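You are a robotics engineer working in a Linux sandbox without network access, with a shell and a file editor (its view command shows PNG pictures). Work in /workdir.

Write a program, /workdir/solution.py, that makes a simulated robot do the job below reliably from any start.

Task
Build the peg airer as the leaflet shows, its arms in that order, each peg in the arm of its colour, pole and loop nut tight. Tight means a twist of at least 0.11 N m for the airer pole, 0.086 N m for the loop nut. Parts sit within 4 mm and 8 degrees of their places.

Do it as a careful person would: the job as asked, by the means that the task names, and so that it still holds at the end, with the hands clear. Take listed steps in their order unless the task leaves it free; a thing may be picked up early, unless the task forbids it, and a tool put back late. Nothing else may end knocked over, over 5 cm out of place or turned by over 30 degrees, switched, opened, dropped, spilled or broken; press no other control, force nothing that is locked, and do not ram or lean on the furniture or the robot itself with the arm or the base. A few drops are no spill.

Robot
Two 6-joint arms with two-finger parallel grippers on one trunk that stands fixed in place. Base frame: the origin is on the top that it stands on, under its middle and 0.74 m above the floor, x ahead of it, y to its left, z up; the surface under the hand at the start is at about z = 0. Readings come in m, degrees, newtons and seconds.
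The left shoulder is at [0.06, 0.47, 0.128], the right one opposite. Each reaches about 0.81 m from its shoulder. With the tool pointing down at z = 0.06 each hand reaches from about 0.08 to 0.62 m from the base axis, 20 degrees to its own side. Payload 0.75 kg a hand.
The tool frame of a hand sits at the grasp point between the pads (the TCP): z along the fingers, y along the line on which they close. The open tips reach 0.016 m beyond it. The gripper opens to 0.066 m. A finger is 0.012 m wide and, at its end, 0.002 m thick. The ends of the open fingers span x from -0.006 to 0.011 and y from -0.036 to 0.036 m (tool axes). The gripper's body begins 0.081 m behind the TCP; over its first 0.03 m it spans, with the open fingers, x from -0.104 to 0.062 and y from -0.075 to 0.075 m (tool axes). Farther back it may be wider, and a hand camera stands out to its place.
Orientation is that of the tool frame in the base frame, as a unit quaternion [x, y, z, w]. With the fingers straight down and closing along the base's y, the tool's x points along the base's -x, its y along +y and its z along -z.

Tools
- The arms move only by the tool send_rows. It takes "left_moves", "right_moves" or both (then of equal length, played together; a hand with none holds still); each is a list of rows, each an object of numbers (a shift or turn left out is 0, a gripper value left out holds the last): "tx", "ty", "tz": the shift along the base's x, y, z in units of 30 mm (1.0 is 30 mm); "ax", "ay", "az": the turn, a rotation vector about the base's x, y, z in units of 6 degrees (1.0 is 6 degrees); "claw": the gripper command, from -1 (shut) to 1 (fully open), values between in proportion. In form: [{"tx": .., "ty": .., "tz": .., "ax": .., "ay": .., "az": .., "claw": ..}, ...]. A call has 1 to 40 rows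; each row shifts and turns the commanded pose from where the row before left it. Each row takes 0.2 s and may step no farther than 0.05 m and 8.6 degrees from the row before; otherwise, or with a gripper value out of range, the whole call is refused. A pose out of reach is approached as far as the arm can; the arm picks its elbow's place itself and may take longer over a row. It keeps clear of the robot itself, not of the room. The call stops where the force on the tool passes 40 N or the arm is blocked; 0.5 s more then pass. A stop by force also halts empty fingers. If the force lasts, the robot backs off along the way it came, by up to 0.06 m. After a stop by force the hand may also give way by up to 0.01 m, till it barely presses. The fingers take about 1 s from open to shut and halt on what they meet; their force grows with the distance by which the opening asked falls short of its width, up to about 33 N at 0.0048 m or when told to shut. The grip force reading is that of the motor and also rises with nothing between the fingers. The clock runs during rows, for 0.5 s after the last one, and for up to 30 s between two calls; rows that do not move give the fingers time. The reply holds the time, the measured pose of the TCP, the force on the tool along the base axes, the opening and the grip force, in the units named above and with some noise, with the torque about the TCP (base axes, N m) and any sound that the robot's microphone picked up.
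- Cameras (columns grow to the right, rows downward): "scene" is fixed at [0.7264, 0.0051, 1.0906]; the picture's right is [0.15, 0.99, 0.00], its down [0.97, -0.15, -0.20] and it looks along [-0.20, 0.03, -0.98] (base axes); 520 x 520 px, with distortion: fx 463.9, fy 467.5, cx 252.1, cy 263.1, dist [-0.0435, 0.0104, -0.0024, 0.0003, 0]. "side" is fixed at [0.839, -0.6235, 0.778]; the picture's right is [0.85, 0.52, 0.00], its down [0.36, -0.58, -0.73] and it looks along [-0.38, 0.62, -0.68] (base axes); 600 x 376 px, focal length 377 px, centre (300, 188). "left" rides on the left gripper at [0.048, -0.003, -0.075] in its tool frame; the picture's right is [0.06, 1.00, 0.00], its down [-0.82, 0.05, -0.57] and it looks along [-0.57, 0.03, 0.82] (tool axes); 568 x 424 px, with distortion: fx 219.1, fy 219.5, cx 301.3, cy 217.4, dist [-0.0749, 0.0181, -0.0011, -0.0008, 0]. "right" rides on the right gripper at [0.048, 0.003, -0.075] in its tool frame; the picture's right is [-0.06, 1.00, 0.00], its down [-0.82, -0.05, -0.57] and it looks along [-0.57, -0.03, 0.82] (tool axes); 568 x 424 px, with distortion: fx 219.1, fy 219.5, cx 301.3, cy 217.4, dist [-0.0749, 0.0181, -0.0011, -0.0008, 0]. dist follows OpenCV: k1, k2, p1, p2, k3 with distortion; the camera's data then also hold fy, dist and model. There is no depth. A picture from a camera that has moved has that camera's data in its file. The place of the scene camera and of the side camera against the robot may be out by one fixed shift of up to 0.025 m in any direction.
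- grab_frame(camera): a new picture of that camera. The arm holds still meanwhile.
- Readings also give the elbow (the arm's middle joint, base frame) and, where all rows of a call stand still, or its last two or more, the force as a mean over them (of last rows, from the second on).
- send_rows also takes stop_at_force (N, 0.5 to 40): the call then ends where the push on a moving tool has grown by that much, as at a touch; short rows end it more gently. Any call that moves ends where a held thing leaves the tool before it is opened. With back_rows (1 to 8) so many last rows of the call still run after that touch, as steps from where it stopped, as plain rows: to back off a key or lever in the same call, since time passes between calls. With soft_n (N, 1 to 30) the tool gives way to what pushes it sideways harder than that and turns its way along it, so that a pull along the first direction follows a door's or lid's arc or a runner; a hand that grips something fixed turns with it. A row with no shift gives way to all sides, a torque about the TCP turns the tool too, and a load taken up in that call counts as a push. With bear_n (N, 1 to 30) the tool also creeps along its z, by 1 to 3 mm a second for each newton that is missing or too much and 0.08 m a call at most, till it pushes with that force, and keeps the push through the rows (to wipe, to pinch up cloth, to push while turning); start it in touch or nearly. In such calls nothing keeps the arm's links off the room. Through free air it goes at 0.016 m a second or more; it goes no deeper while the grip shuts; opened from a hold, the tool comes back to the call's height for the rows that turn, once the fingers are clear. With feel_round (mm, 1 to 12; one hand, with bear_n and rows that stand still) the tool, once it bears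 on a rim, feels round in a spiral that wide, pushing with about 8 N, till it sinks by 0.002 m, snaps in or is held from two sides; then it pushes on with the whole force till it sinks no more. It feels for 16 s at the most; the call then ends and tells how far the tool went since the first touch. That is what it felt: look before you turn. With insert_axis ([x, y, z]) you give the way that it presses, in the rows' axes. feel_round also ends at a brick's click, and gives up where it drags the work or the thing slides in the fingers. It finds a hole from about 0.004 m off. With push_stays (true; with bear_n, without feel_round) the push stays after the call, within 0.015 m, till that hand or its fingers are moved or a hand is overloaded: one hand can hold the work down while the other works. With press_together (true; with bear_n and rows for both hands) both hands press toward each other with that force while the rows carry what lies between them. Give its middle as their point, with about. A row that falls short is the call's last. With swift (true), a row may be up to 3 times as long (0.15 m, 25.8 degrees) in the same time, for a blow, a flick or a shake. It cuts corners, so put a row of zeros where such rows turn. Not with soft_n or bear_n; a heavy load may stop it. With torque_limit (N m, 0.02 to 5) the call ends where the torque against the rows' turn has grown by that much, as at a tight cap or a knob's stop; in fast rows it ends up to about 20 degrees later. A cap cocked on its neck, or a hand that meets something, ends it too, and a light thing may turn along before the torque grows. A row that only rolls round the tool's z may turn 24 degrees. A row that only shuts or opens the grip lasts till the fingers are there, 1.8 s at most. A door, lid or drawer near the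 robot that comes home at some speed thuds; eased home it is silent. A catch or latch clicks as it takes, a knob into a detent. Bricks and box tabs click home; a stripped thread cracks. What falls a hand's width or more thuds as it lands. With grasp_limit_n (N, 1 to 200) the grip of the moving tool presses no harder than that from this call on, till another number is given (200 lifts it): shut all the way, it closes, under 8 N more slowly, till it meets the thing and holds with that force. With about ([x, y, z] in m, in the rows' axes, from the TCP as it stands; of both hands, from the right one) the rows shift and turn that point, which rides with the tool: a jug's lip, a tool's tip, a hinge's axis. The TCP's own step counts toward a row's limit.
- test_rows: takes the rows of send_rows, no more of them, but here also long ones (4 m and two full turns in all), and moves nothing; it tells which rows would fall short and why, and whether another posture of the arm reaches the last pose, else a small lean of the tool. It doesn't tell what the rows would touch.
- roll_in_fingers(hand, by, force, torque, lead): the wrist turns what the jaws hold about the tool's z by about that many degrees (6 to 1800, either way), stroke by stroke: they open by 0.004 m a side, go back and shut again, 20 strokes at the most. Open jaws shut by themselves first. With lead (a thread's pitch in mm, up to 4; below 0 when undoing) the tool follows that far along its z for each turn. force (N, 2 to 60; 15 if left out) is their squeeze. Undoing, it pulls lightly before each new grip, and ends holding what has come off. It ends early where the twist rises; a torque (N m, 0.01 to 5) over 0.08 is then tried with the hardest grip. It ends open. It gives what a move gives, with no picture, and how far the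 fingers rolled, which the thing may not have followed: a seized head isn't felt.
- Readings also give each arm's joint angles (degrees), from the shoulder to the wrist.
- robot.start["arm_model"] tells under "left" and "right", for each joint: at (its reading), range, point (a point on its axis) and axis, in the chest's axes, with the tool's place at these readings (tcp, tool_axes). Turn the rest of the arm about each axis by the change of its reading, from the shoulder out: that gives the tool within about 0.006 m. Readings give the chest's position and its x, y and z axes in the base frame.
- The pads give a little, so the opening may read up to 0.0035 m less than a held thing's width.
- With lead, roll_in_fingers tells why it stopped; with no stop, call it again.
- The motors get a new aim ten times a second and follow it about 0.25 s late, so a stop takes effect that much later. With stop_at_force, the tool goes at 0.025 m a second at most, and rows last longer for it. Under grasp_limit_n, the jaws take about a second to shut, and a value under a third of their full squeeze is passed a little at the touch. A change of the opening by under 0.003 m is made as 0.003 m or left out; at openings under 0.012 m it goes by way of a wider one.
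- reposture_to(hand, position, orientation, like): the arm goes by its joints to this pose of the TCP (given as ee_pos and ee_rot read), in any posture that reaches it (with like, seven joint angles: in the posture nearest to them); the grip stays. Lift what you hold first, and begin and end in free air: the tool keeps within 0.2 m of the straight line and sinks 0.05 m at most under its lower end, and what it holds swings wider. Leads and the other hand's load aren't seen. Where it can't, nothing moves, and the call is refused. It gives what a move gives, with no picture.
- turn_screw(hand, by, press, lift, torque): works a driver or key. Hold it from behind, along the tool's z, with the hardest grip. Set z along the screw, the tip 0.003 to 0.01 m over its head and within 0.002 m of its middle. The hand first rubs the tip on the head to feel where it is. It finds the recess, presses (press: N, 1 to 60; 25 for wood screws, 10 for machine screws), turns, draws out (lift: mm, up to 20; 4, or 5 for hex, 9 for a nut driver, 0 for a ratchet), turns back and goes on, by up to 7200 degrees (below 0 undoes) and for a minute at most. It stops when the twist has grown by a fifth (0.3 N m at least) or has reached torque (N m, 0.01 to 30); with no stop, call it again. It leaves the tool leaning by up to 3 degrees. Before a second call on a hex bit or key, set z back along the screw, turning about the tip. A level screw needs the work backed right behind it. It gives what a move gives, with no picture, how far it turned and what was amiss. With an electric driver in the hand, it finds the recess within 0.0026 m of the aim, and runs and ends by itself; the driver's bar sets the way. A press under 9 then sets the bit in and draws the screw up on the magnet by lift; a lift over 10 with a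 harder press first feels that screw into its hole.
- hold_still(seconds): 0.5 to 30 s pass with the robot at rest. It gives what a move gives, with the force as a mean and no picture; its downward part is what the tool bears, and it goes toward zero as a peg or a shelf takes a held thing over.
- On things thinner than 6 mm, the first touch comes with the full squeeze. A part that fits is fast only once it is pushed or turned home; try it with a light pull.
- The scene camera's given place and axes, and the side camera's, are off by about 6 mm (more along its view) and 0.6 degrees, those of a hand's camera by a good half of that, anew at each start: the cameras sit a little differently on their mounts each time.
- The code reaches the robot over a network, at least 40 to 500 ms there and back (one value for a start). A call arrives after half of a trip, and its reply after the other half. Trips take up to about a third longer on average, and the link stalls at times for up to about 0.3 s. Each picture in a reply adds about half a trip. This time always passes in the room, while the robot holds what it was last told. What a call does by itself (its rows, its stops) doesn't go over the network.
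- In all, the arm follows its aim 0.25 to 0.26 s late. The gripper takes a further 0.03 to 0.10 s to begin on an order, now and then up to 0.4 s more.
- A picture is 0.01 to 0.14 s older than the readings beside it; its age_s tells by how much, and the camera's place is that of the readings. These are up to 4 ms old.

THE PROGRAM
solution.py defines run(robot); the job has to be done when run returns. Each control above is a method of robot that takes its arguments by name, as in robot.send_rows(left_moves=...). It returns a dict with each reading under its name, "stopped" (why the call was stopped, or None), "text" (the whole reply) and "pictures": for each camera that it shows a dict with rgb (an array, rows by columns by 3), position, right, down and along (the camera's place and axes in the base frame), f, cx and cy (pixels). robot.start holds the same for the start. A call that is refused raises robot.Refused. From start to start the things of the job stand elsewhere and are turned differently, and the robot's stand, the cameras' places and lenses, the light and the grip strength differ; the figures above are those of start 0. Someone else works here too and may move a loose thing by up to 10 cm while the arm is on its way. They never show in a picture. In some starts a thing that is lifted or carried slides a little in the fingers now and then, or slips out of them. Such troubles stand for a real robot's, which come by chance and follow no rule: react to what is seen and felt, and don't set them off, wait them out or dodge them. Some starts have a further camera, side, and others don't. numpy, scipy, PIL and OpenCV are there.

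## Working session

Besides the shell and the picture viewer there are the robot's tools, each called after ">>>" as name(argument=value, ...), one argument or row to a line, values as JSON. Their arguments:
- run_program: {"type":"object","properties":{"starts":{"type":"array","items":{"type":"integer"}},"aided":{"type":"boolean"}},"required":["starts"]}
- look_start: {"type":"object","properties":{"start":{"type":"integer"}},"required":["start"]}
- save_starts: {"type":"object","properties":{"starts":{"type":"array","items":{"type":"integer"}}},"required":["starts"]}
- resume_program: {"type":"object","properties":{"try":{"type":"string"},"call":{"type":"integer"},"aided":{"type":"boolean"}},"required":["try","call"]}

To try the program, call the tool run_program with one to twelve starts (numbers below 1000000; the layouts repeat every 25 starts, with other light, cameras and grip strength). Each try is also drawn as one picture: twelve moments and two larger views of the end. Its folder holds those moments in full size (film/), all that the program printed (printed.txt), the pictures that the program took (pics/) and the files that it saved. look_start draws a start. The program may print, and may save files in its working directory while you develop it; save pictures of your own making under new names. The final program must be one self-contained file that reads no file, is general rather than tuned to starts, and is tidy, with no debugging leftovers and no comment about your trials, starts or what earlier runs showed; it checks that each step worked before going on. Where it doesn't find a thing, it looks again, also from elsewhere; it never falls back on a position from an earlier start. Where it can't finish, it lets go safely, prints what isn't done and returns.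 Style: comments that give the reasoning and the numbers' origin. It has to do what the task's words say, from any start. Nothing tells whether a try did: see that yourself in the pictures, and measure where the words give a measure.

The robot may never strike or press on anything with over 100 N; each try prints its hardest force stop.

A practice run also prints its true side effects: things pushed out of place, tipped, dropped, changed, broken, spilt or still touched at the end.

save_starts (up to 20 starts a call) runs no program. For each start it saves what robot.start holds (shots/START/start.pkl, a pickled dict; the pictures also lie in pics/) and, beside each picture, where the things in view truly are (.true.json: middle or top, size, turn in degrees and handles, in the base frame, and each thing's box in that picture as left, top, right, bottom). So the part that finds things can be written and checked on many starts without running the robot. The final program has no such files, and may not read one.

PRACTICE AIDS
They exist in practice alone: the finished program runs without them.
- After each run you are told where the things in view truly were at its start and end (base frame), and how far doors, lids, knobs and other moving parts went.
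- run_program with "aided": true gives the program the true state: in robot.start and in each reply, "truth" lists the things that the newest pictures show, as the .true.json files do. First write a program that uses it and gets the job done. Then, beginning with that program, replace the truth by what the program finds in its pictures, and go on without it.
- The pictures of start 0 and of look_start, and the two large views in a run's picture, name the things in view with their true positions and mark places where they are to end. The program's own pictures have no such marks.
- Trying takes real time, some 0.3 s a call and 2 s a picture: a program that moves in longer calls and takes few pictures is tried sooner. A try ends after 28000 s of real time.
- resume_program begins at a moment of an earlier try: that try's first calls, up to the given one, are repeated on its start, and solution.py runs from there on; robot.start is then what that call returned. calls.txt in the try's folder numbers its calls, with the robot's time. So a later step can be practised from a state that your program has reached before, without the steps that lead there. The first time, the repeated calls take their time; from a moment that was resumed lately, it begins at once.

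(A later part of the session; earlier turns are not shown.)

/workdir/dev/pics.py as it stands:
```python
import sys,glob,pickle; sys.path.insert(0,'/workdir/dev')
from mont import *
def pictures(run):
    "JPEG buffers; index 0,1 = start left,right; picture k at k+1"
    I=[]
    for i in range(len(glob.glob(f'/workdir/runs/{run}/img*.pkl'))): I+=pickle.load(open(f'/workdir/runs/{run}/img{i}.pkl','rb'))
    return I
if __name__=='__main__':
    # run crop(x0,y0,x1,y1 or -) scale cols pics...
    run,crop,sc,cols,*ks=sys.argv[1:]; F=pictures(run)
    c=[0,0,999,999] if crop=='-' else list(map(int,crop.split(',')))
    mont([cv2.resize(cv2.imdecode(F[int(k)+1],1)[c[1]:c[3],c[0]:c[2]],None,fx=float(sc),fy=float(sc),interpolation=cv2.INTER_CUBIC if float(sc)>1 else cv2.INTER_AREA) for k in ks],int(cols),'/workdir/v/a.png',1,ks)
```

```bash
cd /workdir && grep "seat 62" runs/042_start203/log.txt | cut -c1-2500; sed -n 372,452p runs/042_start210/log.txt | cut -c1-190
```

```text
685 c386 p70 seat 62 [5.5, -1.4, -6.5, -15.1, -15.5, -24.3, -29.5, -34.1, -34.6, -34.9, -35.5, -35.6, -36.5, -37.0, -37.8, -39.3, -39.5, -39.6, -39.2, -42.0, -42.1, -42.9, -43.5, -46.0, -48.3, -51.0, -55.6, -56.1, -56.3, -58.9, -62.6] [[0.2, 0.2, -62.7, 0.0]] floor -62.0
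1336 c812 p115 refit pink peg 0.83  36 [ 0. -0.2 1.2 0.3 0.1 -0. ] | err [0.4, -0.8, 0.6] tilt 0/0
1336 c812 p115 press red peg green peg [3.7 4.1 3.6 6.9] [35, 25]
1342 c814 p116 votes 2 38.54 35.81
1342 c814 p116 refit airer 0.69 [178, 133] 355 [-1.8 0.1 0. 0. 0. -0.2] | err [-1.0, -2.1, -0.1] tilt 0/0
1342 c814 p116 refit green arm 0.7 [36, 17, 28, 28, 16] 66 [ 1.3 0.5 -0.5 -0.1 -0. -0. ] | err [-0.8, -0.0, -0.6] tilt 0/0
1342 c814 p116 refit green peg 0.87  66 [ 0.1 0.4 11.8 -1. 2.3 0. ] | err [0.1, 0.0, -0.3] tilt 2/2
1352 c820 p116 settle 4 [-0.68 0.44 -0.96]
1358 c822 p117 votes -2 15.0 11.82
1358 c822 p117 refit airer 0.7 [46, 33] 88 [ 0.3 2.9 0. 0. 0. -0.9] | err [-2.1, 1.0, -0.1] tilt 0/0
1358 c822 p117 refit red arm 0.74 [18, -10, 10, 19, 2] 42 [ 1.8 1.7 -0.6 0.1 0.1 1.4] | err [2.3, -0.3, -0.6] tilt 0/0
1358 c822 p117 refit red peg 0.82  75 [ 0.2 0.1 10.6 1.6 0.4 0. ] | err [1.6, 0.7, -1.6] tilt 2/1
1362 c824 p117 settle 0 [ 0.3 -0.7 1.3]
1364 c825 p117 grip red peg 24.4
1365 c826 p117 grip green peg 24.4
1367 c827 p117 bear right 4 [ 0.7 1.4 -1.5] [-11.2, -11.8, 0.6]
1369 c828 p117 bear left 4 [-0.54 -0.13 -0.73] [0.6, -2.4, 5.4]
1369 c828 p117 proud [11.1 9.8] [0.0244, 0.0244]
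1371 c829 p117 bear right 8 [ 0.6 1.4 -10.5] [3.0, 5.2, 10.4]
1373 c830 p117 bear left 8 [-0.8 -0.1 -1.9] [1.3, -0.8, 9.3]
1373 c830 p117 proud [2.1 8.7] [0.0244, 0.0244]
1375 c831 p117 bear right 12 [ 0.9 1.3 -13.2] [-9.5, -9.3, 9.2]
1378 c832 p117 bear left 12 [-0.9 -0.5 -7.3] [3.5, -5.1, 10.5]
1378 c832 p117 proud [-0.6 3.2] [0.0244, 0.0244]
1380 c833 p117 bear right 16 [ 0.3 0.1 -13.6] [-9.9, -11.0, 13.8]
1382 c834 p117 bear left 16 [ -1.4 -0.3 -11.3] [1.5, -1.3, 13.7]
1382 c834 p117 proud [-1.1 -0.7] [0.0244, 0.0244]
1384 c835 p117 STOP stopped in row 6 (right hand): the force on the tool passed its limit at 40 N (the readings are from after the stop); the commanded pose is now the measured one 
1385 c837 p117 TROUBLE the right arm was stopped
1394 c843 p117 press red peg green peg [3.8 4.3 3.8 8.2] [35, 25]
1404 c847 p118 votes 4 38.92 34.85
1404 c847 p118 refit airer 0.74 [194, 148] 354 [-0.6 -3.3 0. 0. 0. 0.7] | err [-0.7, -2.5, -0.1] tilt 0/0
1404 c847 p118 refit green arm 0.69 [35, 6, 20, 20, 11] 66 [ 1.6 0.9 -0.5 -0.1 0. 0.3] | err [-0.1, -0.0, -0.6] tilt 0/0
1404 c847 p118 refit green peg 0.88  62 [ 0. -0.1 1.4 -1.2 2.8 -0. ] | err [1.2, -1.1, -0.7] tilt 3/3
1410 c850 p118 settle 1 [ 0.4 -0.8 1.2]
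1418 c853 p119 votes 0 17.0 17.0
1418 c853 p119 refit airer 0.75 [78, 60] 138 [-0.2 1.6 0. 0. 0. -0.1] | err [-1.0, -0.8, -0.1] tilt 0/0
1418 c853 p119 refit red arm 0.8 [41, 10, 22, 24, 7] 64 [ 0.51 0.31 -0.64 0.03 -0.1 -0.43] | err [1.9, -0.2, -0.8] tilt 0/0
1418 c853 p119 refit red peg 0.89  76 [-0.1 0.6 1. 1.6 -0.4 0. ] | err [1.4, 0.9, -1.2] tilt 2/1
1430 c862 p119 settle 7 [-0.5 1.2 -2. ]
1432 c863 p119 grip red peg 24.8
1433 c864 p119 grip green peg 24.4
1435 c865 p119 bear right 4 [ 0.7 0.5 -2.7] [5.5, 5.2, 8.9]
1437 c866 p119 bear left 4 [-0.4 -0.1 -1.3] [-0.1, 1.3, 7.2]
1437 c866 p119 proud [-3. -0.2] [0.0244, 0.0244]
1439 c867 p119 bear right 3 [ 0.7 0.7 -2.6] [10.9, 8.0, 11.7]
1441 c868 p119 bear left 8 [-0.6 -0.1 -1.9] [-1.5, 0.1, 14.1]
1441 c868 p119 proud [-2.9 -0.8] [0.0244, 0.0244]
1443 c869 p119 bear right 7 [ 0.3 -0.1 -2.7] [-8.2, -7.1, 7.6]
1445 c870 p119 bear left 12 [-0.5 0. -2.2] [-2.1, 4.8, 15.2]
1445 c870 p119 proud [-3.1 -1.1] [0.0244, 0.0244]
1448 c871 p119 bear right 11 [-0.3 -1. -2.6] [-3.2, -3.4, 12.6]
1450 c872 p119 bear left 16 [-0.7 0.1 -2.5] [-2.8, 4.0, 19.3]
1450 c872 p119 proud [-3. -1.3] [0.0244, 0.0244]
1452 c873 p119 bear right 15 [-0.2 -0.9 -2.9] [-10.7, -9.3, 15.3]
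1454 c874 p119 bear left 20 [-1. 0.4 -3.4] [0.3, -0.4, 22.2]
1454 c874 p119 proud [-3.3 -2.3] [0.0244, 0.0244]
1467 c884 p120 votes 0 17.0 17.0
1467 c884 p120 refit airer 0.76 [79, 61] 138 [ 0.34 -0.26 0. 0. 0. 0.18] | err [-0.4, -1.1, -0.1] tilt 0/0
1467 c884 p120 refit red arm 0.82  62 [ 0.69 0.52 -0.7 0.03 -0.12 -0.38] | err [2.6, -0.1, -0.9] tilt 0/0
1467 c884 p120 refit red peg 0.87  74 [-0.1 0.6 0.8 0.4 -1.2 -0. ] | err [1.5, 1.2, -0.4] tilt 1/0
1467 c884 p120 home? red peg 0.82 1.32
1470 c886 p121 votes 4 39.0 36.41
1470 c886 p121 refit airer 0.71 [180, 134] 346 [ 0. -1. 0. 0. 0. 0.] | err [-0.3, -2.1, -0.1] tilt 0/0
1470 c886 p121 refit green arm 0.67 [34, 1, 20, 24, 11] 67 [ 1.7 0.8 -0.5 -0. 0. 0.3] | err [0.1, 0.3, -0.5] tilt 0/0
1470 c886 p121 refit green peg 0.89  59 [ 0.15 -0.28 0.81 0.17 0.94 -0. ] | err [0.7, -0.4, -0.3] tilt 1/0
1470 c886 p121 home? green peg 0.8 0.96
1470 c888 p123 true (0.122, 0) (0.132, 0) (0.122, 0) (0.132, 0) 0
1470 c888 p123 press pink peg yellow peg [inf 3. inf 3.2] [25, 25]
1482 c891 p124 votes 4 16.57 15.89
1482 c891 p124 refit airer 0.67 [46, 30] 94 [ 0.6 1.5 0. 0. 0. -0.6] | err [-0.6, -0.6, -0.1] tilt 0/0
1482 c891 p124 refit yellow arm 0.7 [27, 9, 22, 19, -2] 49 [ 0.45 -0.23 -0.27 -0.05 -0.06 -0.02] | err [1.9, 0.4, -0.4] tilt 0/0
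1482 c891 p124 refit yellow peg 0.8  76 [ 0.6 -0.5 9.5 1.5 0.7 0. ] | err [1.4, 0.1, -0.3] tilt 2/1
1492 c898 p124 settle 5 [-0.56 0.5 0.59]
1497 c900 p125 votes -2 21.89 20.03
1497 c900 p125 refit airer 0.58 [128, 86] 330 [-0.53 0.03 0. 0. 0. 0.55] | err [-0.3, -0.6, -0.1] tilt 0/0
1497 c900 p125 refit pink arm 0.26 [4, -22, -2, -4, -16] 63 [ 0.6 1.8 0.1 -0. -0. 1.1] | err [-0.3, -0.6, -0.1] tilt 0/0
1497 c900 p125 TROUBLE the pink peg is not where it was
1503 c903 p125 SEARCH slate foot | err [-2.4, -2.3, 0.0] tilt 0/0
1526 c913 p129 refit grey arm tray 0.77  406 [-0.58 -0.15 -0.02 -0.12 0.06 -0.03]
1526 c913 p129 refit grey parts tray 0.69  323 [-0.23 0.29 -0.07 -0.04 -0.04 -0.07] | err [2.0, 1.1, -0.2] tilt 0/0
1526 c913 p129 votes -22 137.44 3.47
```

```bash
cd /workdir && sed -n '/def pressing/,/^    def [a-z]/p' src/a_core.py; sed -n '/^def likeness/,/^def \|^class /p' src/*.py | head -60; grep -n "pink" runs/042_start210/log.txt | cut -c1-170 | sed -n 1,200p | tail -60; python3 dev/pics.py 042_start210 - 1.0 2 125 143 157 165
```

```text
    def pressing(self, point):
        """A function that bears down with a given force on what the point touches, and returns the point's height."""
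        aim, start = self.aim + self.lowering(0.1 * MM), apply(self.tool(), point)
        per_metre = JOINT[1] / norm(start[:2] - self.shoulder[:2]) / DEG

        def bear(force):
            _, pivots, axes = self.chain(self.q)
            here = apply(self.tool(), point)
            aim[:] += self.joint_step(0.5 * (start - here) * [1, 1, 0])
            # Each joint is aimed ahead by its share of the force, so the push is straight down; a small circle shakes
            # off the friction that would turn it aside.
            loaded = aim + per_metre * (start - here)[2] - np.cross(axes, here - pivots)[:, 2] * force / STIFFNESS
            self.steer([loaded + self.joint_step(offset) for offset in circle(6) * 1.5 * MM] + [loaded])
            note('    bear', self.name, force, (apply(self.tool(), point) - start) / MM, self.reply[self.name + '_ft_force'])
            return apply(self.tool(), point)[2]
        return bear

    def jaws(self, width):
def likeness(colour, rgb, graded=False):
    """How much each pixel looks like that colour; graded, it doesn't level off at 1, which suits finding edges."""
    r, g, b = np.moveaxis(rgb + 6, -1, 0)
    u, v = (r - g) / (r + g + b), (g - b) / (r + g + b)
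    if colour == 'white':
        return np.maximum(1 + 1.5 * np.log(np.minimum(r, b) / 255) - 4 * np.hypot(u, v), -1)
    if colour == 'grey':
        like = 1.4 - np.hypot(u + 0.012, v + 0.02) / 0.06
        return like if graded else np.clip(like, 0, 1)
    hue, strict, none, full = HUES[colour]
    c, s = float(np.cos(hue * DEG)), float(np.sin(hue * DEG))
    tint = c * u + s * v - strict * abs(c * v - s * u)
    bright = (r + g + b) / 500
    if graded:
        like = np.maximum(tint, 0) / full * bright
    else:
        like = np.clip((tint - none) / (full - none), 0, 1)
    # Pink is so pale that noise in shadows and the fringes of red would pass for it.
    if colour == 'pink':
        return like * np.minimum(bright, 1) ** 2 * (1 - likeness('red', rgb))
    return like * (1 - likeness('blue', rgb)) if colour == 'slate' and not graded else like


# ---------------------------------------------------------------- self-calibration

# An arm's unknown errors and their likely size, after the robot's description: its base's shift (3) and tilt (2), the
# joints' zeros (6), and its camera's shift (3) and turn (3) on the mount.
CAL_SPREAD = np.r_[np.full(3, 5 * MM), np.array([0.5, 0.5, 1, 1, 1, 3, 2, 3]) * DEG, np.full(3, 4 * MM), np.full(3, 0.35 * DEG)]


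def bare_wood(view):
355:1280 c783 p110 direct pink peg 8.83 64 (0.008, False) 0 False
356:1296 c786 p111 refit pink peg 0.87  87 [-0.28 -0.16 -0.04 0.42 0.35 -0.01] | err [-0.4, -0.2, 0.3] tilt 89/89
358:1302 c790 p111 grip pink peg 24.4
359:1313 c794 p112 refit pink peg 0.61 [28, 13, 4, -1, 16, 6] 64 [-0.18 -0.31 -0.29 0.14 -0.05 -0.28] | err [-0.6, -0.0, 0.3] tilt 0/1
360:1313 c794 p112 refit pink arm 0.72 [9, -3, -2, 7, 5] 13 [-0.7 1.3 0.4 -0. -0. 0. ] | err [1.7, -1.7, 0.3] tilt 0/0
361:1318 c797 p113 refit pink peg 0.53 [19, 6, -10, -16, 13, -2] 54 [-0.27 -0.1 -0.12 0.13 0.35 -0.25] | err [-0.8, -0.1, 0.4] tilt 0/1
362:1318 c797 p113 refit pink arm 0.67 [28, -10, 20, 16, 2] 55 [ 0.2 1.2 0.5 -0.1 -0.2 -1. ] | err [2.5, -2.7, 0.2] tilt 0/0
365:1327 c807 p114 refit pink peg 0.57 [21, 7, -6, -5, 1, 4] 51 [-0.3 -0.15 -0.15 0.11 -0.26 -0.21] | err [0.2, -0.7, -0.0] tilt 1/1
366:1327 c807 p114 refit pink arm 0.79 [31, -3, 18, 25, 13] 47 [-0.7 -0. -1.1 0. 0.3 -0.4] | err [2.0, -2.1, 0.4] tilt 0/1
372:1336 c812 p115 refit pink peg 0.83  36 [ 0. -0.2 1.2 0.3 0.1 -0. ] | err [0.4, -0.8, 0.6] tilt 0/0
439:1470 c888 p123 press pink peg yellow peg [inf 3. inf 3.2] [25, 25]
447:1497 c900 p125 refit pink arm 0.26 [4, -22, -2, -4, -16] 63 [ 0.6 1.8 0.1 -0. -0. 1.1] | err [-0.3, -0.6, -0.1] tilt 0/0
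448:1497 c900 p125 TROUBLE the pink peg is not where it was
458:1526 c913 p129 refit pink arm 0.88  126 [-0.31 0.71 -0.48 -0.26 -0.52 0.99] | err [0.2, -1.1, -0.2] tilt 1/0
463:1526 c913 p129 refit pink peg 0.82  120 [ 1.4 -0.1 1. -0.2 0.6 -0. ] | err [-0.7, 0.0, 0.5] tilt 1/0
464:1526 c913 p129 press pink peg yellow peg [inf 3. inf 3.2] [25, 25]
472:1560 c924 p131 refit pink arm 0.4 [11, -6, 3, 2, -13] 50 [ 0.71 0.97 0.22 -0.02 0.02 -0.05] | err [1.5, -1.2, 0.2] tilt 0/0
473:1560 c924 p131 refit pink peg 0.44 [6, -3, 10] 61 [ 0.1 -0.1 12.3 0.8 0.1 0. ] | err [-0.2, 0.6, 1.0] tilt 1/0
475:1574 c934 p131 grip pink peg 24.4
497:1615 c957 p132 refit pink arm 0.33 [7, -16, -1, 1, -10] 47 [ 0.9 2.6 0.3 -0. 0. -0.3] | err [-1.5, 0.1, 0.0] tilt 0/0
540:1691 c1004 p141 press pink peg green peg [ 5. inf 5. inf] [25, 25]
548:1715 c1012 p143 refit pink arm 0.28 [5, -18, -9, -2, -12] 64 [ 0.1 2.1 0.2 -0. -0. 1.2] | err [-1.5, -0.1, 0.0] tilt 0/0
549:1715 c1012 p143 TROUBLE the pink peg is not where it was
559:1744 c1025 p147 refit pink arm 0.85  122 [-0.1 0.2 -1. -0.2 -0.4 1.6] | err [-0.7, -1.3, -0.8] tilt 0/0
564:1744 c1025 p147 refit pink peg 0.83  104 [ 1.2 0.9 -8.8 -1.2 1.8 0.1] | err [-1.3, 1.2, 1.7] tilt 2/0
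565:1744 c1025 p147 press pink peg green peg [ 5. inf 5. inf] [25, 25]
573:1773 c1032 p149 refit pink arm 0.43 [12, -18, 0, 5, -5] 48 [ 0.8 2.5 0.3 -0. 0. -0.2] | err [1.1, -1.2, 0.4] tilt 0/0
574:1773 c1032 p149 refit pink peg 0.69 [21, 22, 8] 66 [-0.1 -0.1 1.9 -0.1 -1.4 0. ] | err [-0.4, -0.6, 1.8] tilt 1/0
576:1785 c1040 p149 grip pink peg 24.4
589:1811 c1057 p150 refit pink arm 0.38 [9, -15, -1, 2, -5] 48 [ 0.7 2.6 0.3 -0. 0. -0.3] | err [2.1, -0.9, 0.4] tilt 0/0
590:1811 c1057 p150 refit pink peg 0.46 [16, 7, 1] 58 [ 0.2 -0.1 1.4 0.6 -1.3 0. ] | err [0.2, -0.1, 1.2] tilt 1/0
591:1811 c1057 p150 home? pink peg 1.35 1.44
604:1840 c1068 p156 refit pink arm 0.87  98 [ 0. -0.1 -0.1 -0.1 -0.9 2.2] | err [0.2, -1.1, -0.1] tilt 1/0
608:1840 c1068 p156 refit pink peg 0.68 [23, 10, 20] 42 [ 0.4 -0.2 0.7 1.1 1.4 0. ] | err [-3.2, -0.5, 0.2] tilt 2/0
631:1840 c1068 p156 refit pink arm 0.88  96 [ 0.1 4.2 -0.1 0.1 -0. 2. ] | err [-0.1, -1.1, -0.2] tilt 0/0
632:1840 c1068 p156 refit pink peg 0.64 [19, 10, 5] 39 [-0.1 -0.1 0.6 -0.5 4. -0. ] | err [-1.5, 0.3, -0.0] tilt 4/0
633:1840 c1068 p156 home? pink peg 0.51 4.06
638:1840 c1068 p156 refit pink arm 0.88  99 [ 0. -0.3 -0.1 0.1 0. 2.2] | err [0.1, -1.0, -0.1] tilt 0/0
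640:1840 c1068 p156 straighten pink arm 3.14 right
643:1878 c1071 p157 refit pink arm 0.32 [7, -17, -10, -1, -5] 58 [ 0.5 3.2 -0. -0. -0. 1.6] | err [-1.7, 0.6, 0.0] tilt 0/0
644:1878 c1071 p157 TROUBLE the pink peg is not where it was
654:1903 c1080 p161 refit pink arm 0.9  110 [-0.1 0.2 -0.8 0.2 -0.3 1.8] | err [0.0, -1.3, -1.0] tilt 0/0
659:1903 c1080 p161 refit pink peg 0.89  111 [ 1.8 -0.1 0.8 -0.2 1.6 -0. ] | err [-1.2, -0.0, 0.2] tilt 2/0
666:1937 c1087 p164 refit pink arm 0.9  100 [-0.1 -0.2 -1. -0.3 -0.8 2.3] | err [0.3, -1.1, -0.7] tilt 1/0
670:1937 c1087 p164 refit pink peg 0.78 [28, 3, 22] 44 [-0.1 -0.3 1.1 0.6 1.8 0. ] | err [-3.3, -0.3, 0.6] tilt 2/0
693:1937 c1087 p164 refit pink arm 0.9  100 [ 0.1 4.4 -0.6 0. -0.1 2.1] | err [0.1, -1.1, -0.7] tilt 0/0
694:1937 c1087 p164 refit pink peg 0.8 [29, 20, 20] 44 [-0.1 -0. 1.3 0.4 -2.4 -0. ] | err [0.5, -0.7, 0.2] tilt 2/0
695:1937 c1087 p164 home? pink peg 1.23 2.44
700:1937 c1087 p164 refit pink arm 0.9  100 [ 0.1 -0.4 -0.5 0.1 0. 2.3] | err [0.2, -1.0, -0.5] tilt 0/0
702:1937 c1087 p164 straighten pink arm 3.39 right
705:1976 c1090 p165 refit pink arm 0.28 [5, -20, -13, -5, -8] 59 [ 0.5 3.2 -0. -0. -0. 1.5] | err [-1.4, 0.4, 0.0] tilt 0/0
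706:1976 c1090 p165 TROUBLE the pink peg is not where it was
716:2000 c1099 p169 refit pink arm 0.89  114 [-0.3 0.4 -0.7 -0.4 -0. 1.9] | err [0.0, -0.9, -0.3] tilt 0/0
721:2000 c1099 p169 refit pink peg 0.9  112 [ 1.7 0.1 1.2 -0.4 1.7 0. ] | err [-1.2, 0.3, 0.7] tilt 2/0
728:2034 c1106 p172 refit pink arm 0.9  97 [ 0. -0.1 -0.4 -0.1 -1. 2.2] | err [0.3, -1.0, -0.5] tilt 1/0
732:2034 c1106 p172 refit pink peg 0.65 [20, 10, 21] 42 [ 6.9 -0.8 0.9 -0.5 -2.1 3. ] | err [1.2, -0.1, 0.3] tilt 2/0
755:2034 c1106 p172 refit pink arm 0.87  96 [-0.3 3.9 -0.4 0.1 -0. 1.9] | err [-0.0, -0.7, -0.5] tilt 0/0
756:2034 c1106 p172 refit pink peg 0.77 [27, 20, 20] 43 [ 0. -0. 1.6 1.7 -3.3 -0. ] | err [0.7, -0.1, 0.7] tilt 4/0
757:2034 c1106 p172 home? pink peg 1.53 3.69
762:2034 c1106 p172 refit pink arm 0.92  97 [-0. -0.3 -0.3 0.1 0.1 2.1] | err [0.1, -0.9, -0.4] tilt 0/0
```

View /workdir/v/a.png

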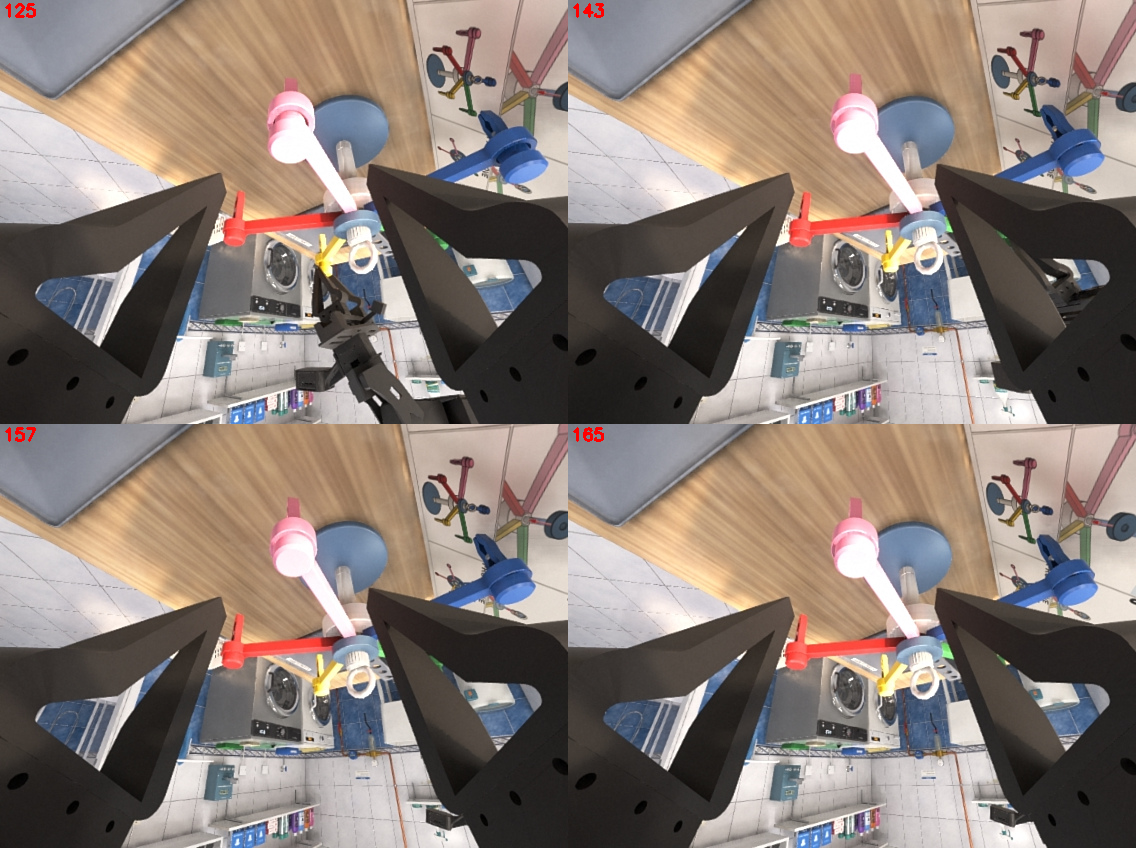

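```bash
cd /workdir && cat dev/replay.py; cat dev/ed.py; cat dev/mk.sh; sed -n '/^HUES/,/^def likeness/p' src/b_view.py; ls runs | tail -30 | tr '\n' ' '; df -h . | tail -1
```

```text
exec(open('/workdir/dev/off.py').read())
from pics import pictures
def trace(run):
    "per call: dict(n,name,q,aim,T(nominal),rows,reply)"
    f,R=pickle.load(open(f'runs/{run}/rec.pkl','rb'))[:2]
    A={n:Arm(None,n,f) for n in ('left','right')}; C={n:a.nominal(a.q) for n,a in A.items()}; out=[None]
    for n,k,r in R:
        name=k.get('hand') or k.get('camera') or ('left' if 'left_moves' in k else 'right'); a=A[name]; rows=k.get(name+'_moves',[])
        if n=='reposture_to': C[name]=frame(k['position'],Rotation.from_quat(k['orientation']).as_matrix())
        for w in rows:
            g=lambda *s:np.array([w.get(x,0) for x in s]); C[name]=frame(C[name][:3,3]+g('tx','ty','tz')*.03,Rotation.from_rotvec(g('ax','ay','az')*6*DEG).as_matrix()@C[name][:3,:3])
        if n!='grab_frame': a.read(r)
        out.append(dict(n=n,name=name,q=a.q,aim=a.joints(C[name],.6058),T=a.nominal(a.q),rows=rows,r=r,w=a.width))
    return out
def show(O,i,j):
    for k in range(i,j+1):
        o=O[k]
        if o['n']=='grab_frame': print(k,'pic'); continue
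        print(k,f"{o['r']['clock']:.1f}",len(o['rows']),((o['T']-O[j]['T'])[:3,3]/MM).round(1),'dq',(o['q']-O[j]['q']).round(2)[:5],'aim-q',None if o['aim'] is None else (o['aim']-o['q']).round(2)[:5],round(o['w']/MM,1))
    print('q',O[j]['q'].round())
def views_of(run):
    "all views of a recorded run (index = picture number), with truth in the robot's calibrated frame"
    f,R=pickle.load(open(f'runs/{run}/rec.pkl','rb'))[:2]; F=pictures(run); rd=lambda b:cv2.imdecode(b,1)[:,:,::-1]
    A={n:Arm(None,n,f) for n in ('left','right')}
    for i,n in enumerate(A): View(A[n],dict(f['pictures'][n],rgb=rd(F[i])))
    V=[None]
    for c,(n,k,r) in enumerate(R):
        name=k.get('hand') or k.get('camera') or ('left' if 'left_moves' in k else 'right')
        if n=='grab_frame':
            v=View(A[name],dict(r['pictures'][name],rgb=rd(F[len(V)+1]))); v.truth={t['name']:t for t in r.get('truth',())}; v.call=c+1; v.k=len(V); V.append(v)
        else: A[name].read(r)
    for a,c in zip(A.values(),pickle.load(open(f'runs/{run}/snap.pkl','rb'))[-1]['cal']): a.cal=c
    for v in V[1:]: v.place()
    return V
MID={'parts tray':(0,0,.037),'arm tray':(0,0,.012),'arm':(.068,0,.016),'peg':(0,0,.038),'foot':(0,0,.016),'hub':(0,0,.0185),'disc':(0,0,.006),'nut':(0,0,.025),'pole':(0,0,.076)}
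def true_body(t,G):
    k=t['name'].split()[-1]; c={'foot':'slate','disc':'slate','hub':'white','nut':'white','pole':'white'}.get(k,t['name'].split()[0])
    if k in MID: return Body(k,c,G@frame(t['centre'],rz(t['yaw']-18*(k=='hub')))@frame(-np.array(MID[k])))
def truth_frame(run,V):
    cf=f'cache/{run}.G'
    if not os.path.exists(cf):
        T={}; [T.update(v.truth) for v in V[1:25]]; P=[];Q=[]
        for n in ('airer foot','airer hub','red airer arm','blue airer arm','loop nut'):
            b=true_body(T[n],np.eye(4)); c=b.T[:2,3]; find(b,V[1:25],[],c-.04,c+.04); P.append(T[n]['centre']); Q.append(apply(b.T,MID[b.kind]))
        pickle.dump(rigid(np.array(P),np.array(Q)),open(cf,'wb'))
    return pickle.load(open(cf,'rb'))
def full_runs(): return sorted(d[5:-8] for d in glob.glob('runs/0[3-9]*/rec.pkl'))
def matches(v,b,others=(),k=3,size=400,centre=None):
    im=cv2.resize(v.rgb[:,:,::-1],None,fx=k,fy=k,interpolation=cv2.INTER_CUBIC)
    P,along,out,*rest=b.outline(v,others); uv=v.project(P); t=unit(v.project(P+along*1e-4)-uv); n=t[:,::-1]*[-1,1]; n*=np.sign(np.sum(n*(v.project(P+out*1e-4)-uv),1))[:,None]
    miss,worth=edge_search(v,uv,n,b.colour,rest[0]==Metal,2)
    for p,m,w in zip(uv,miss,worth): cv2.circle(im,tuple(np.round(((p+.5)*k-.5)*16).astype(int).tolist()),22,(0,0,0) if w<=.08 else (0,255,0) if abs(m)<1.2 else (255,0,255),-1,cv2.LINE_AA,4)
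    return cv2.getRectSubPix(im,(size,size),tuple((((uv.min(0)+uv.max(0))/2+.5)*k).tolist()))
def history(run,*names):
    f,R=pickle.load(open(f'runs/{run}/rec.pkl','rb'))[:2]; p=0; last={}
    for c,(n,k,r) in enumerate(R):
        if n!='grab_frame': continue
        p+=1
        for t in r.get('truth',()):
            if any(x in t['name'] for x in names):
                s=np.r_[t['centre'],t['tilt']/2000]; o=last.get(t['name'])
                if o is None or abs(s-o[0]).max()>.0025: print('p',None if o is None else o[1],p,'c',c+1,t['name'],t['centre'],t['yaw'],t['tilt'])
                last[t['name']]=s,p
_RUNS={}
def job_at(run,k):
    "the Job as it was when picture k was taken, and that view"
    if run not in _RUNS: _RUNS.clear(); _RUNS[run]=views_of(run),pickle.load(open(f'runs/{run}/snap.pkl','rb')),pickle.load(open(f'runs/{run}/rec.pkl','rb'))[0]
    V,S,f=_RUNS[run]; s=S[k-1]; v=V[k]
    class R: start=f
    J=Job(R); B={str(b):b for b in [J.foot,J.disc,J.hub,J.pole,J.nut,*J.trays,*J.bars,*J.pegs,Body('leaflet','paper')]}
    J.places.update({p:frame(R=rz(72*i))@frame([o,0,h]) for P,o,h in ((J.bars,POCKET,.116),(J.pegs,POCKET+RING,.0835)) for i,p in enumerate(P)})
    for kind,c,T in s['things']: b=B[f'{c} {kind}']; b.T=T; J.scene.things.append(b)
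    J.built=[B[n] for n in s['built']]; J.loose={B[n] for n in s['loose']}; J.leaflet=B['paper leaflet']
    if 'places' in s: J.places={B[n]:T for n,T in s['places'].items()}
    J.arms=[J.left,J.right]=sorted({w.arm for w in V[1:25]},key=lambda a:a.name); a=v.arm; a.q=v.q; a.width=v.width; a.load=B.get(s['load']); a.gripped=a.held=s['gripped']
    if a.load: a.grip=GRIPS[a.load.kind][0]
    J.look=lambda arm:v; J.B=B; J.by=s['by']; J.G=s['G']; J.V=V
    return J,v
def truth_of(v,b): return next((t for n,t in v.truth.items() if n.endswith(b.kind) and (b.colour not in COLOURS or b.colour in n)),None)
def err(J,v,b):
    t=truth_of(v,b)
    return t and (((apply(J.G@b.T,MID[b.kind])-t['centre'])/MM).round(1).tolist(),round(np.arccos(min(b.T[2,2],1))/DEG),t['tilt'])
def snaps(run): return pickle.load(open(f'runs/{run}/snap.pkl','rb'))
spy=lambda *a:0
def both(v,B,others,c,k=2.5,size=330):
    im=cv2.resize(v.rgb[:,:,::-1],None,fx=k,fy=k,interpolation=cv2.INTER_CUBIC)
    for b,col in zip(B,((0,0,0),(255,255,255))):
        for p in v.project(b.outline(v,others)[0]): cv2.circle(im,tuple(np.round(((p+.5)*k-.5)*16).astype(int).tolist()),22,col,-1,cv2.LINE_AA,4)
    return cv2.getRectSubPix(im,(size,size),tuple(((v.project(c)+.5)*k).tolist()))
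def sub(f,a,b,n=1):
    f='/workdir/'+f; s=open(f).read(); assert s.count(a)>=1,(f,a); open(f,'w').write(s.replace(a,b) if n==0 else s.replace(a,b,n))
def cut(f,a,b,new):
    f='/workdir/'+f; s=open(f).read(); i=s.index(a); j=s.index(b,i) if b else len(s); open(f,'w').write(s[:i]+new+s[j:])
A,B,C,D,E,F,G=['src/'+n+'.py' for n in ('a_core','b_view','c_calib','d_shapes','e_find','f_plan','g_job')]
import textwrap,re
def _at(f,start,k=0):
    L=open('/workdir/'+f).read().split('\n'); I=[i for i,l in enumerate(L) if l.strip().startswith(start)]
    assert I,(f,start); i=I[k]; return L,i,' '*(len(L[i])-len(L[i].lstrip()))
def com(f,start,text,k=0):
    L,i,p=_at(f,start,k); L[i:i]=sum([textwrap.wrap(t,120,initial_indent=p+'# ',subsequent_indent=p+'# ') for t in text.split('\n')],[]); open('/workdir/'+f,'w').write('\n'.join(L))
def doc(f,start,text,k=0):
    L,i,p=_at(f,start,k); p+='    '
    if L[i+1].strip().startswith('"""'):
        j=i+1
        while not (L[j].rstrip().endswith('"""') and (j>i+1 or len(L[j].strip())>3)): j+=1
        del L[i+1:j+1]
        if not L[i+1]: del L[i+1]
    W=[]
    for t in ('"""'+text).split('\n'): W+=textwrap.wrap(t,120,initial_indent=p,subsequent_indent=p)+['']
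    W=[W[0]+'"""'] if len(W)==2 else W[:-1]+[p+'"""']
    L[i+1:i+1]=W+['']*start.startswith('class'); open('/workdir/'+f,'w').write('\n'.join(L))
#!/bin/sh
cd /workdir; cat src/*.py dev/hooks.py > solution.py; [ -n "$1" ] && echo "LIMIT=$1" >> solution.py; [ -n "$2" ] && echo "MODES=$2" >> solution.py; python3 -c "import solution"
HUES = {'red': (0, 4, 0.04, 0.16), 'yellow': (87, 1.2, 0.045, 0.12), 'green': (140, 1.5, 0.02, 0.09),
        'blue': (237, 1.5, 0.085, 0.15), 'pink': (-38, 0.7, 0.002, 0.03), 'slate': (228, 1.2, 0.018, 0.055)}


def likeness(colour, rgb, graded=False):
038_start134 038_start138 038_start146 039_start104 039_start105 039_start112 039_start115 039_start127 039_start134 039_start146 040_start157 040_start160 040_start161 040_start164 041_start129 041_start130 041_start137 041_start140 041_start141 041_start147 041_start148 041_start156 042_start200 042_start203 042_start210 042_start214 042_start217 042_start218 042_start220 042_start224 /dev/vda        252G  3.8G   78G   5% /
```

```bash
cd /workdir && cat src/e_find.py
```

```text
# ---------------------------------------------------------------- finding things

CELL = 3 * MM
# How each thing can rest, as laid out and then as fallen: its pose (a tray's floor is 4 mm up), the turns about the
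# vertical that are worth trying, and how far it may tilt.
RESTS = {
    'foot': [(frame(), [0], 0)],
    'pole': [(frame(Z * 4 * MM), [0], 0.3), (frame(Z * 13 * MM, ry(90)), range(0, 360, 8), 3)],
    'hub': [(frame(Z * 4 * MM), range(0, 72, 9), 0.3)],
    'disc': [(frame(Z * 4 * MM), [0], 0.3)],
    'nut': [(frame(Z * 4 * MM), range(0, 180, 20), 0.3), (frame(Z * 16 * MM, rx(100)), range(0, 360, 15), 8)],
    'arm': [(frame(Z * 6 * MM), range(0, 360, 6), 0.5), (frame(Z * MM, ry(7.5)), range(0, 360, 6), 4),
            (frame(Z * 9 * MM, ry(-4) @ rx(90)), range(0, 360, 6), 4), (frame(Z * 9 * MM, ry(-4) @ rx(-90)), range(0, 360, 6), 4),
            (frame(Z * 34 * MM, rx(180)), range(0, 360, 6), 4)],
    'peg': [(frame(Z * 2 * MM), [0], 0.5), (frame(Z * 8 * MM, ry(85)), range(0, 360, 15), 8), (frame(Z * 78 * MM, rx(180)), [0], 0.5)],
    'parts tray': [(frame(), range(-90, 90, 5), 0), (frame(), range(90, 270, 5), 0)],
    'arm tray': [(frame(), range(-90, 90, 5), 0)],
}


def layers(body, views, others, ground):
    """A function of height: how much of the body's colour the views agree on, over each ground cell.

    Only at a thing's true height do views from different places agree. The leaflet's drawings and known things of the
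    same colour are masked out, and views from over 0.4 m away count for little.
    """
    images = []
    for view in views:
        clear = np.float32(view.clear)
        for other in others:
            if other is not body and (other.colour == body.colour or other.kind == 'leaflet'):
                C = apply(inv(view.T) @ other.T, other.points)
                C = C[C[:, 2] > 0.03]
                if len(C) > 2:
                    hull = cv2.convexHull(np.int32(view.pixels(C)))
                    cv2.polylines(cv2.fillConvexPoly(clear, hull, 0), [hull], True, 0, 5)
        images.append(np.dstack([likeness(body.colour, view.smooth * view.gain) * clear, clear]))

    @functools.cache
    def layer(height):
        total = np.full(ground.shape[:2] + (2,), [0, 0.15])
        for view, image in zip(views, images):
            C = apply(inv(view.T), ground + Z * height)
            total += sample(image, view.pixels(C)) * ((C[..., 2] > 0.03) / (1 + (norm(C) / 0.4) ** 6))[..., None]
        return np.float32(total[..., 0] / total[..., 1])
    return layer


def slices(body, pose):
    """Level slices through a resting body as matched filters: positive in it, negative in a band round it."""
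    extent = apply(pose, np.concatenate([solid.edges(X + Z)[0] for solid in body.drawn]))
    n = int(norm(extent[:, :2]).max() / CELL) + 5
    heights = np.arange(2 * MM, extent[:, 2].max(), 7 * MM)
    z, x, y = np.meshgrid(heights, *[np.arange(-n, n + 1) * CELL] * 2, indexing='ij')
    P = apply(inv(pose), np.stack([x, y, z], -1))
    inside = np.zeros(z.shape, np.float32)
    for solid in body.drawn:
        inside[solid.distance(P) < 0] = not isinstance(solid, Pocket)
    grown = lambda cells: np.array([cv2.dilate(level, cv2.getStructuringElement(cv2.MORPH_ELLIPSE, (7, 7))) for level in cells])
    band = grown(inside) * (1 - np.maximum.accumulate(inside))
    inside *= grown(band)
    return [(h, level) for h, level in zip(heights, inside / inside.sum() - 0.8 * band / band.sum()) if level.any()], n


def find(body, views, others, low, high):
    """Looks for the body between two corners of the table and gives it the best pose; tells whether it is found.

    For each way of resting, the three best matches by colour are fitted by their outline in the nearest views.
    """
    x, y = np.meshgrid(np.arange(low[0], high[0], CELL), np.arange(low[1], high[1], CELL), indexing='ij')
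    ground = np.dstack([x, y, 0 * x])
    layer = layers(body, views, others, ground)
    top, found = 0.08, [(0, 0, body.T)]
    for fallen, (pose, turns, tilt) in enumerate(RESTS[body.kind]):
        filters, n = slices(body, pose)
        turners = [cv2.getRotationMatrix2D((n, n), turn, 1) for turn in turns]
        scores = np.array([sum(cv2.filter2D(layer(h), -1, cv2.warpAffine(level, M, level.shape),
                                            borderType=cv2.BORDER_REPLICATE) for h, level in filters) for M in turners])
        top = max(top, scores.max())
        for _ in range(3):
            k, i, j = np.unravel_index(scores.argmax(), scores.shape)
            score, body.T = scores[k, i, j], frame(ground[i, j], rz(turns[k])) @ pose
            if score < 0.6 * top:
                break
            scores[:, norm(ground - ground[i, j]) < 0.02] = -1
            near = sorted((view for view in views if len(body.outline(view, others)[0]) > 12),
                          key=lambda view: norm(view.T[:3, 3] - body.T[:3, 3]))[:7]
            support, _ = fit([body], near, (8, 8, 3 if tilt else 0, tilt, tilt, 8), others)
            if tilt > 1:
                support, _ = fit([body], near, (8,) * 6, others, frame(apply(body.T, body.points.mean(0))))
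            sunk = apply(body.T, body.points)[:, 2].min() < -5 * MM
            # Glare and labels are white, too, so white parts need the best outline.
            if not sunk and support > (0.6 if body.colour == 'white' else 0.35 if score > 0.4 else 0.5):
                found.append((support + 0.6 * score - 0.1 * bool(fallen), support, body.T))
            DBG.append((round(float(score), 2), round(float(support), 2)))
        _, support, body.T = max(found, key=first)
        if support > 0.78 and not fallen:
            break
    return support > 0


def read_leaflet(points, views):
    """The leaflet as a body, and the bars' colours in its figure from above, anticlockwise; None if it isn't seen.

    The sheet leans at 60 degrees in front of the trunk, and its plane is the one that the features there lie in.
    """
    normal, offset = main_plane(points[(abs(points - [0.2, 0, 0.16]) < [0.2, 0.35, 0.13]).all(1)], 60)
    across = unit(np.cross(Z, normal))
    sheet = frame(X * offset / normal[0], np.c_[across, np.cross(normal, across), normal])
    # Flatten its lowest 110 mm, at a pixel a millimetre and with the paper made white, from the three sharpest views.
    x, y = np.meshgrid(np.arange(-350, 351), np.arange(110))
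    pages, sharpness = [], []
    for view in views:
        C = apply(inv(view.T) @ sheet, np.dstack([x, y, 0 * x]) * MM)
        uv = view.pixels(C)
        seen = view.shows(uv) & (C[..., 2] > 0)
        page = np.float32(np.log(view.colours(uv) + 5))
        pages.append(page - cv2.blur(cv2.dilate(cv2.blur(page, (5, 5)), np.ones((41, 41))), (21, 21)))
        sharpness.append(seen * (view.T[:3, 3] @ normal - offset) / norm(C) ** 2)
    page = np.median(np.take_along_axis(np.array(pages), np.argsort(sharpness, 0)[-3:, ..., None], 0), 0)
    # The figure is a star: a dark disc of 16 mm radius, with five spokes from 20 to 38 mm out.
    x, y = np.meshgrid(*[np.arange(-39, 40)] * 2)
    out, turn = np.hypot(x, y), np.arctan2(y, x) / DEG + 90
    spokes = (abs(wrap(turn, 72)) * DEG * out < 3) & (abs(out - 29) < 9)
    match = cv2.matchTemplate(np.float32(-page.mean(2)), np.float32(spokes * 0.6 + (out < 16)), cv2.TM_CCOEFF_NORMED)
    _, score, _, (i, j) = cv2.minMaxLoc(match)
    inks = [page[j:j + 79, i:i + 79][spokes & (abs(wrap(turn - 72 * k)) < 36)].mean(0) for k in range(5)]
    hues = np.array([bearing([r - g, g - b]) for r, g, b in inks])
    order = min(itertools.permutations(COLOURS), key=lambda order: norm(wrap(hues - [HUES[c][0] for c in order])))
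    note('leaflet', score, j, hues, order)
    if score < 0.6:
        return None, None
    # The star is printed 133 mm to the right of the sheet's middle.
    return Body('leaflet', 'paper', sheet @ frame(X * (i + 39 - 350 - 133) * MM)), order
```

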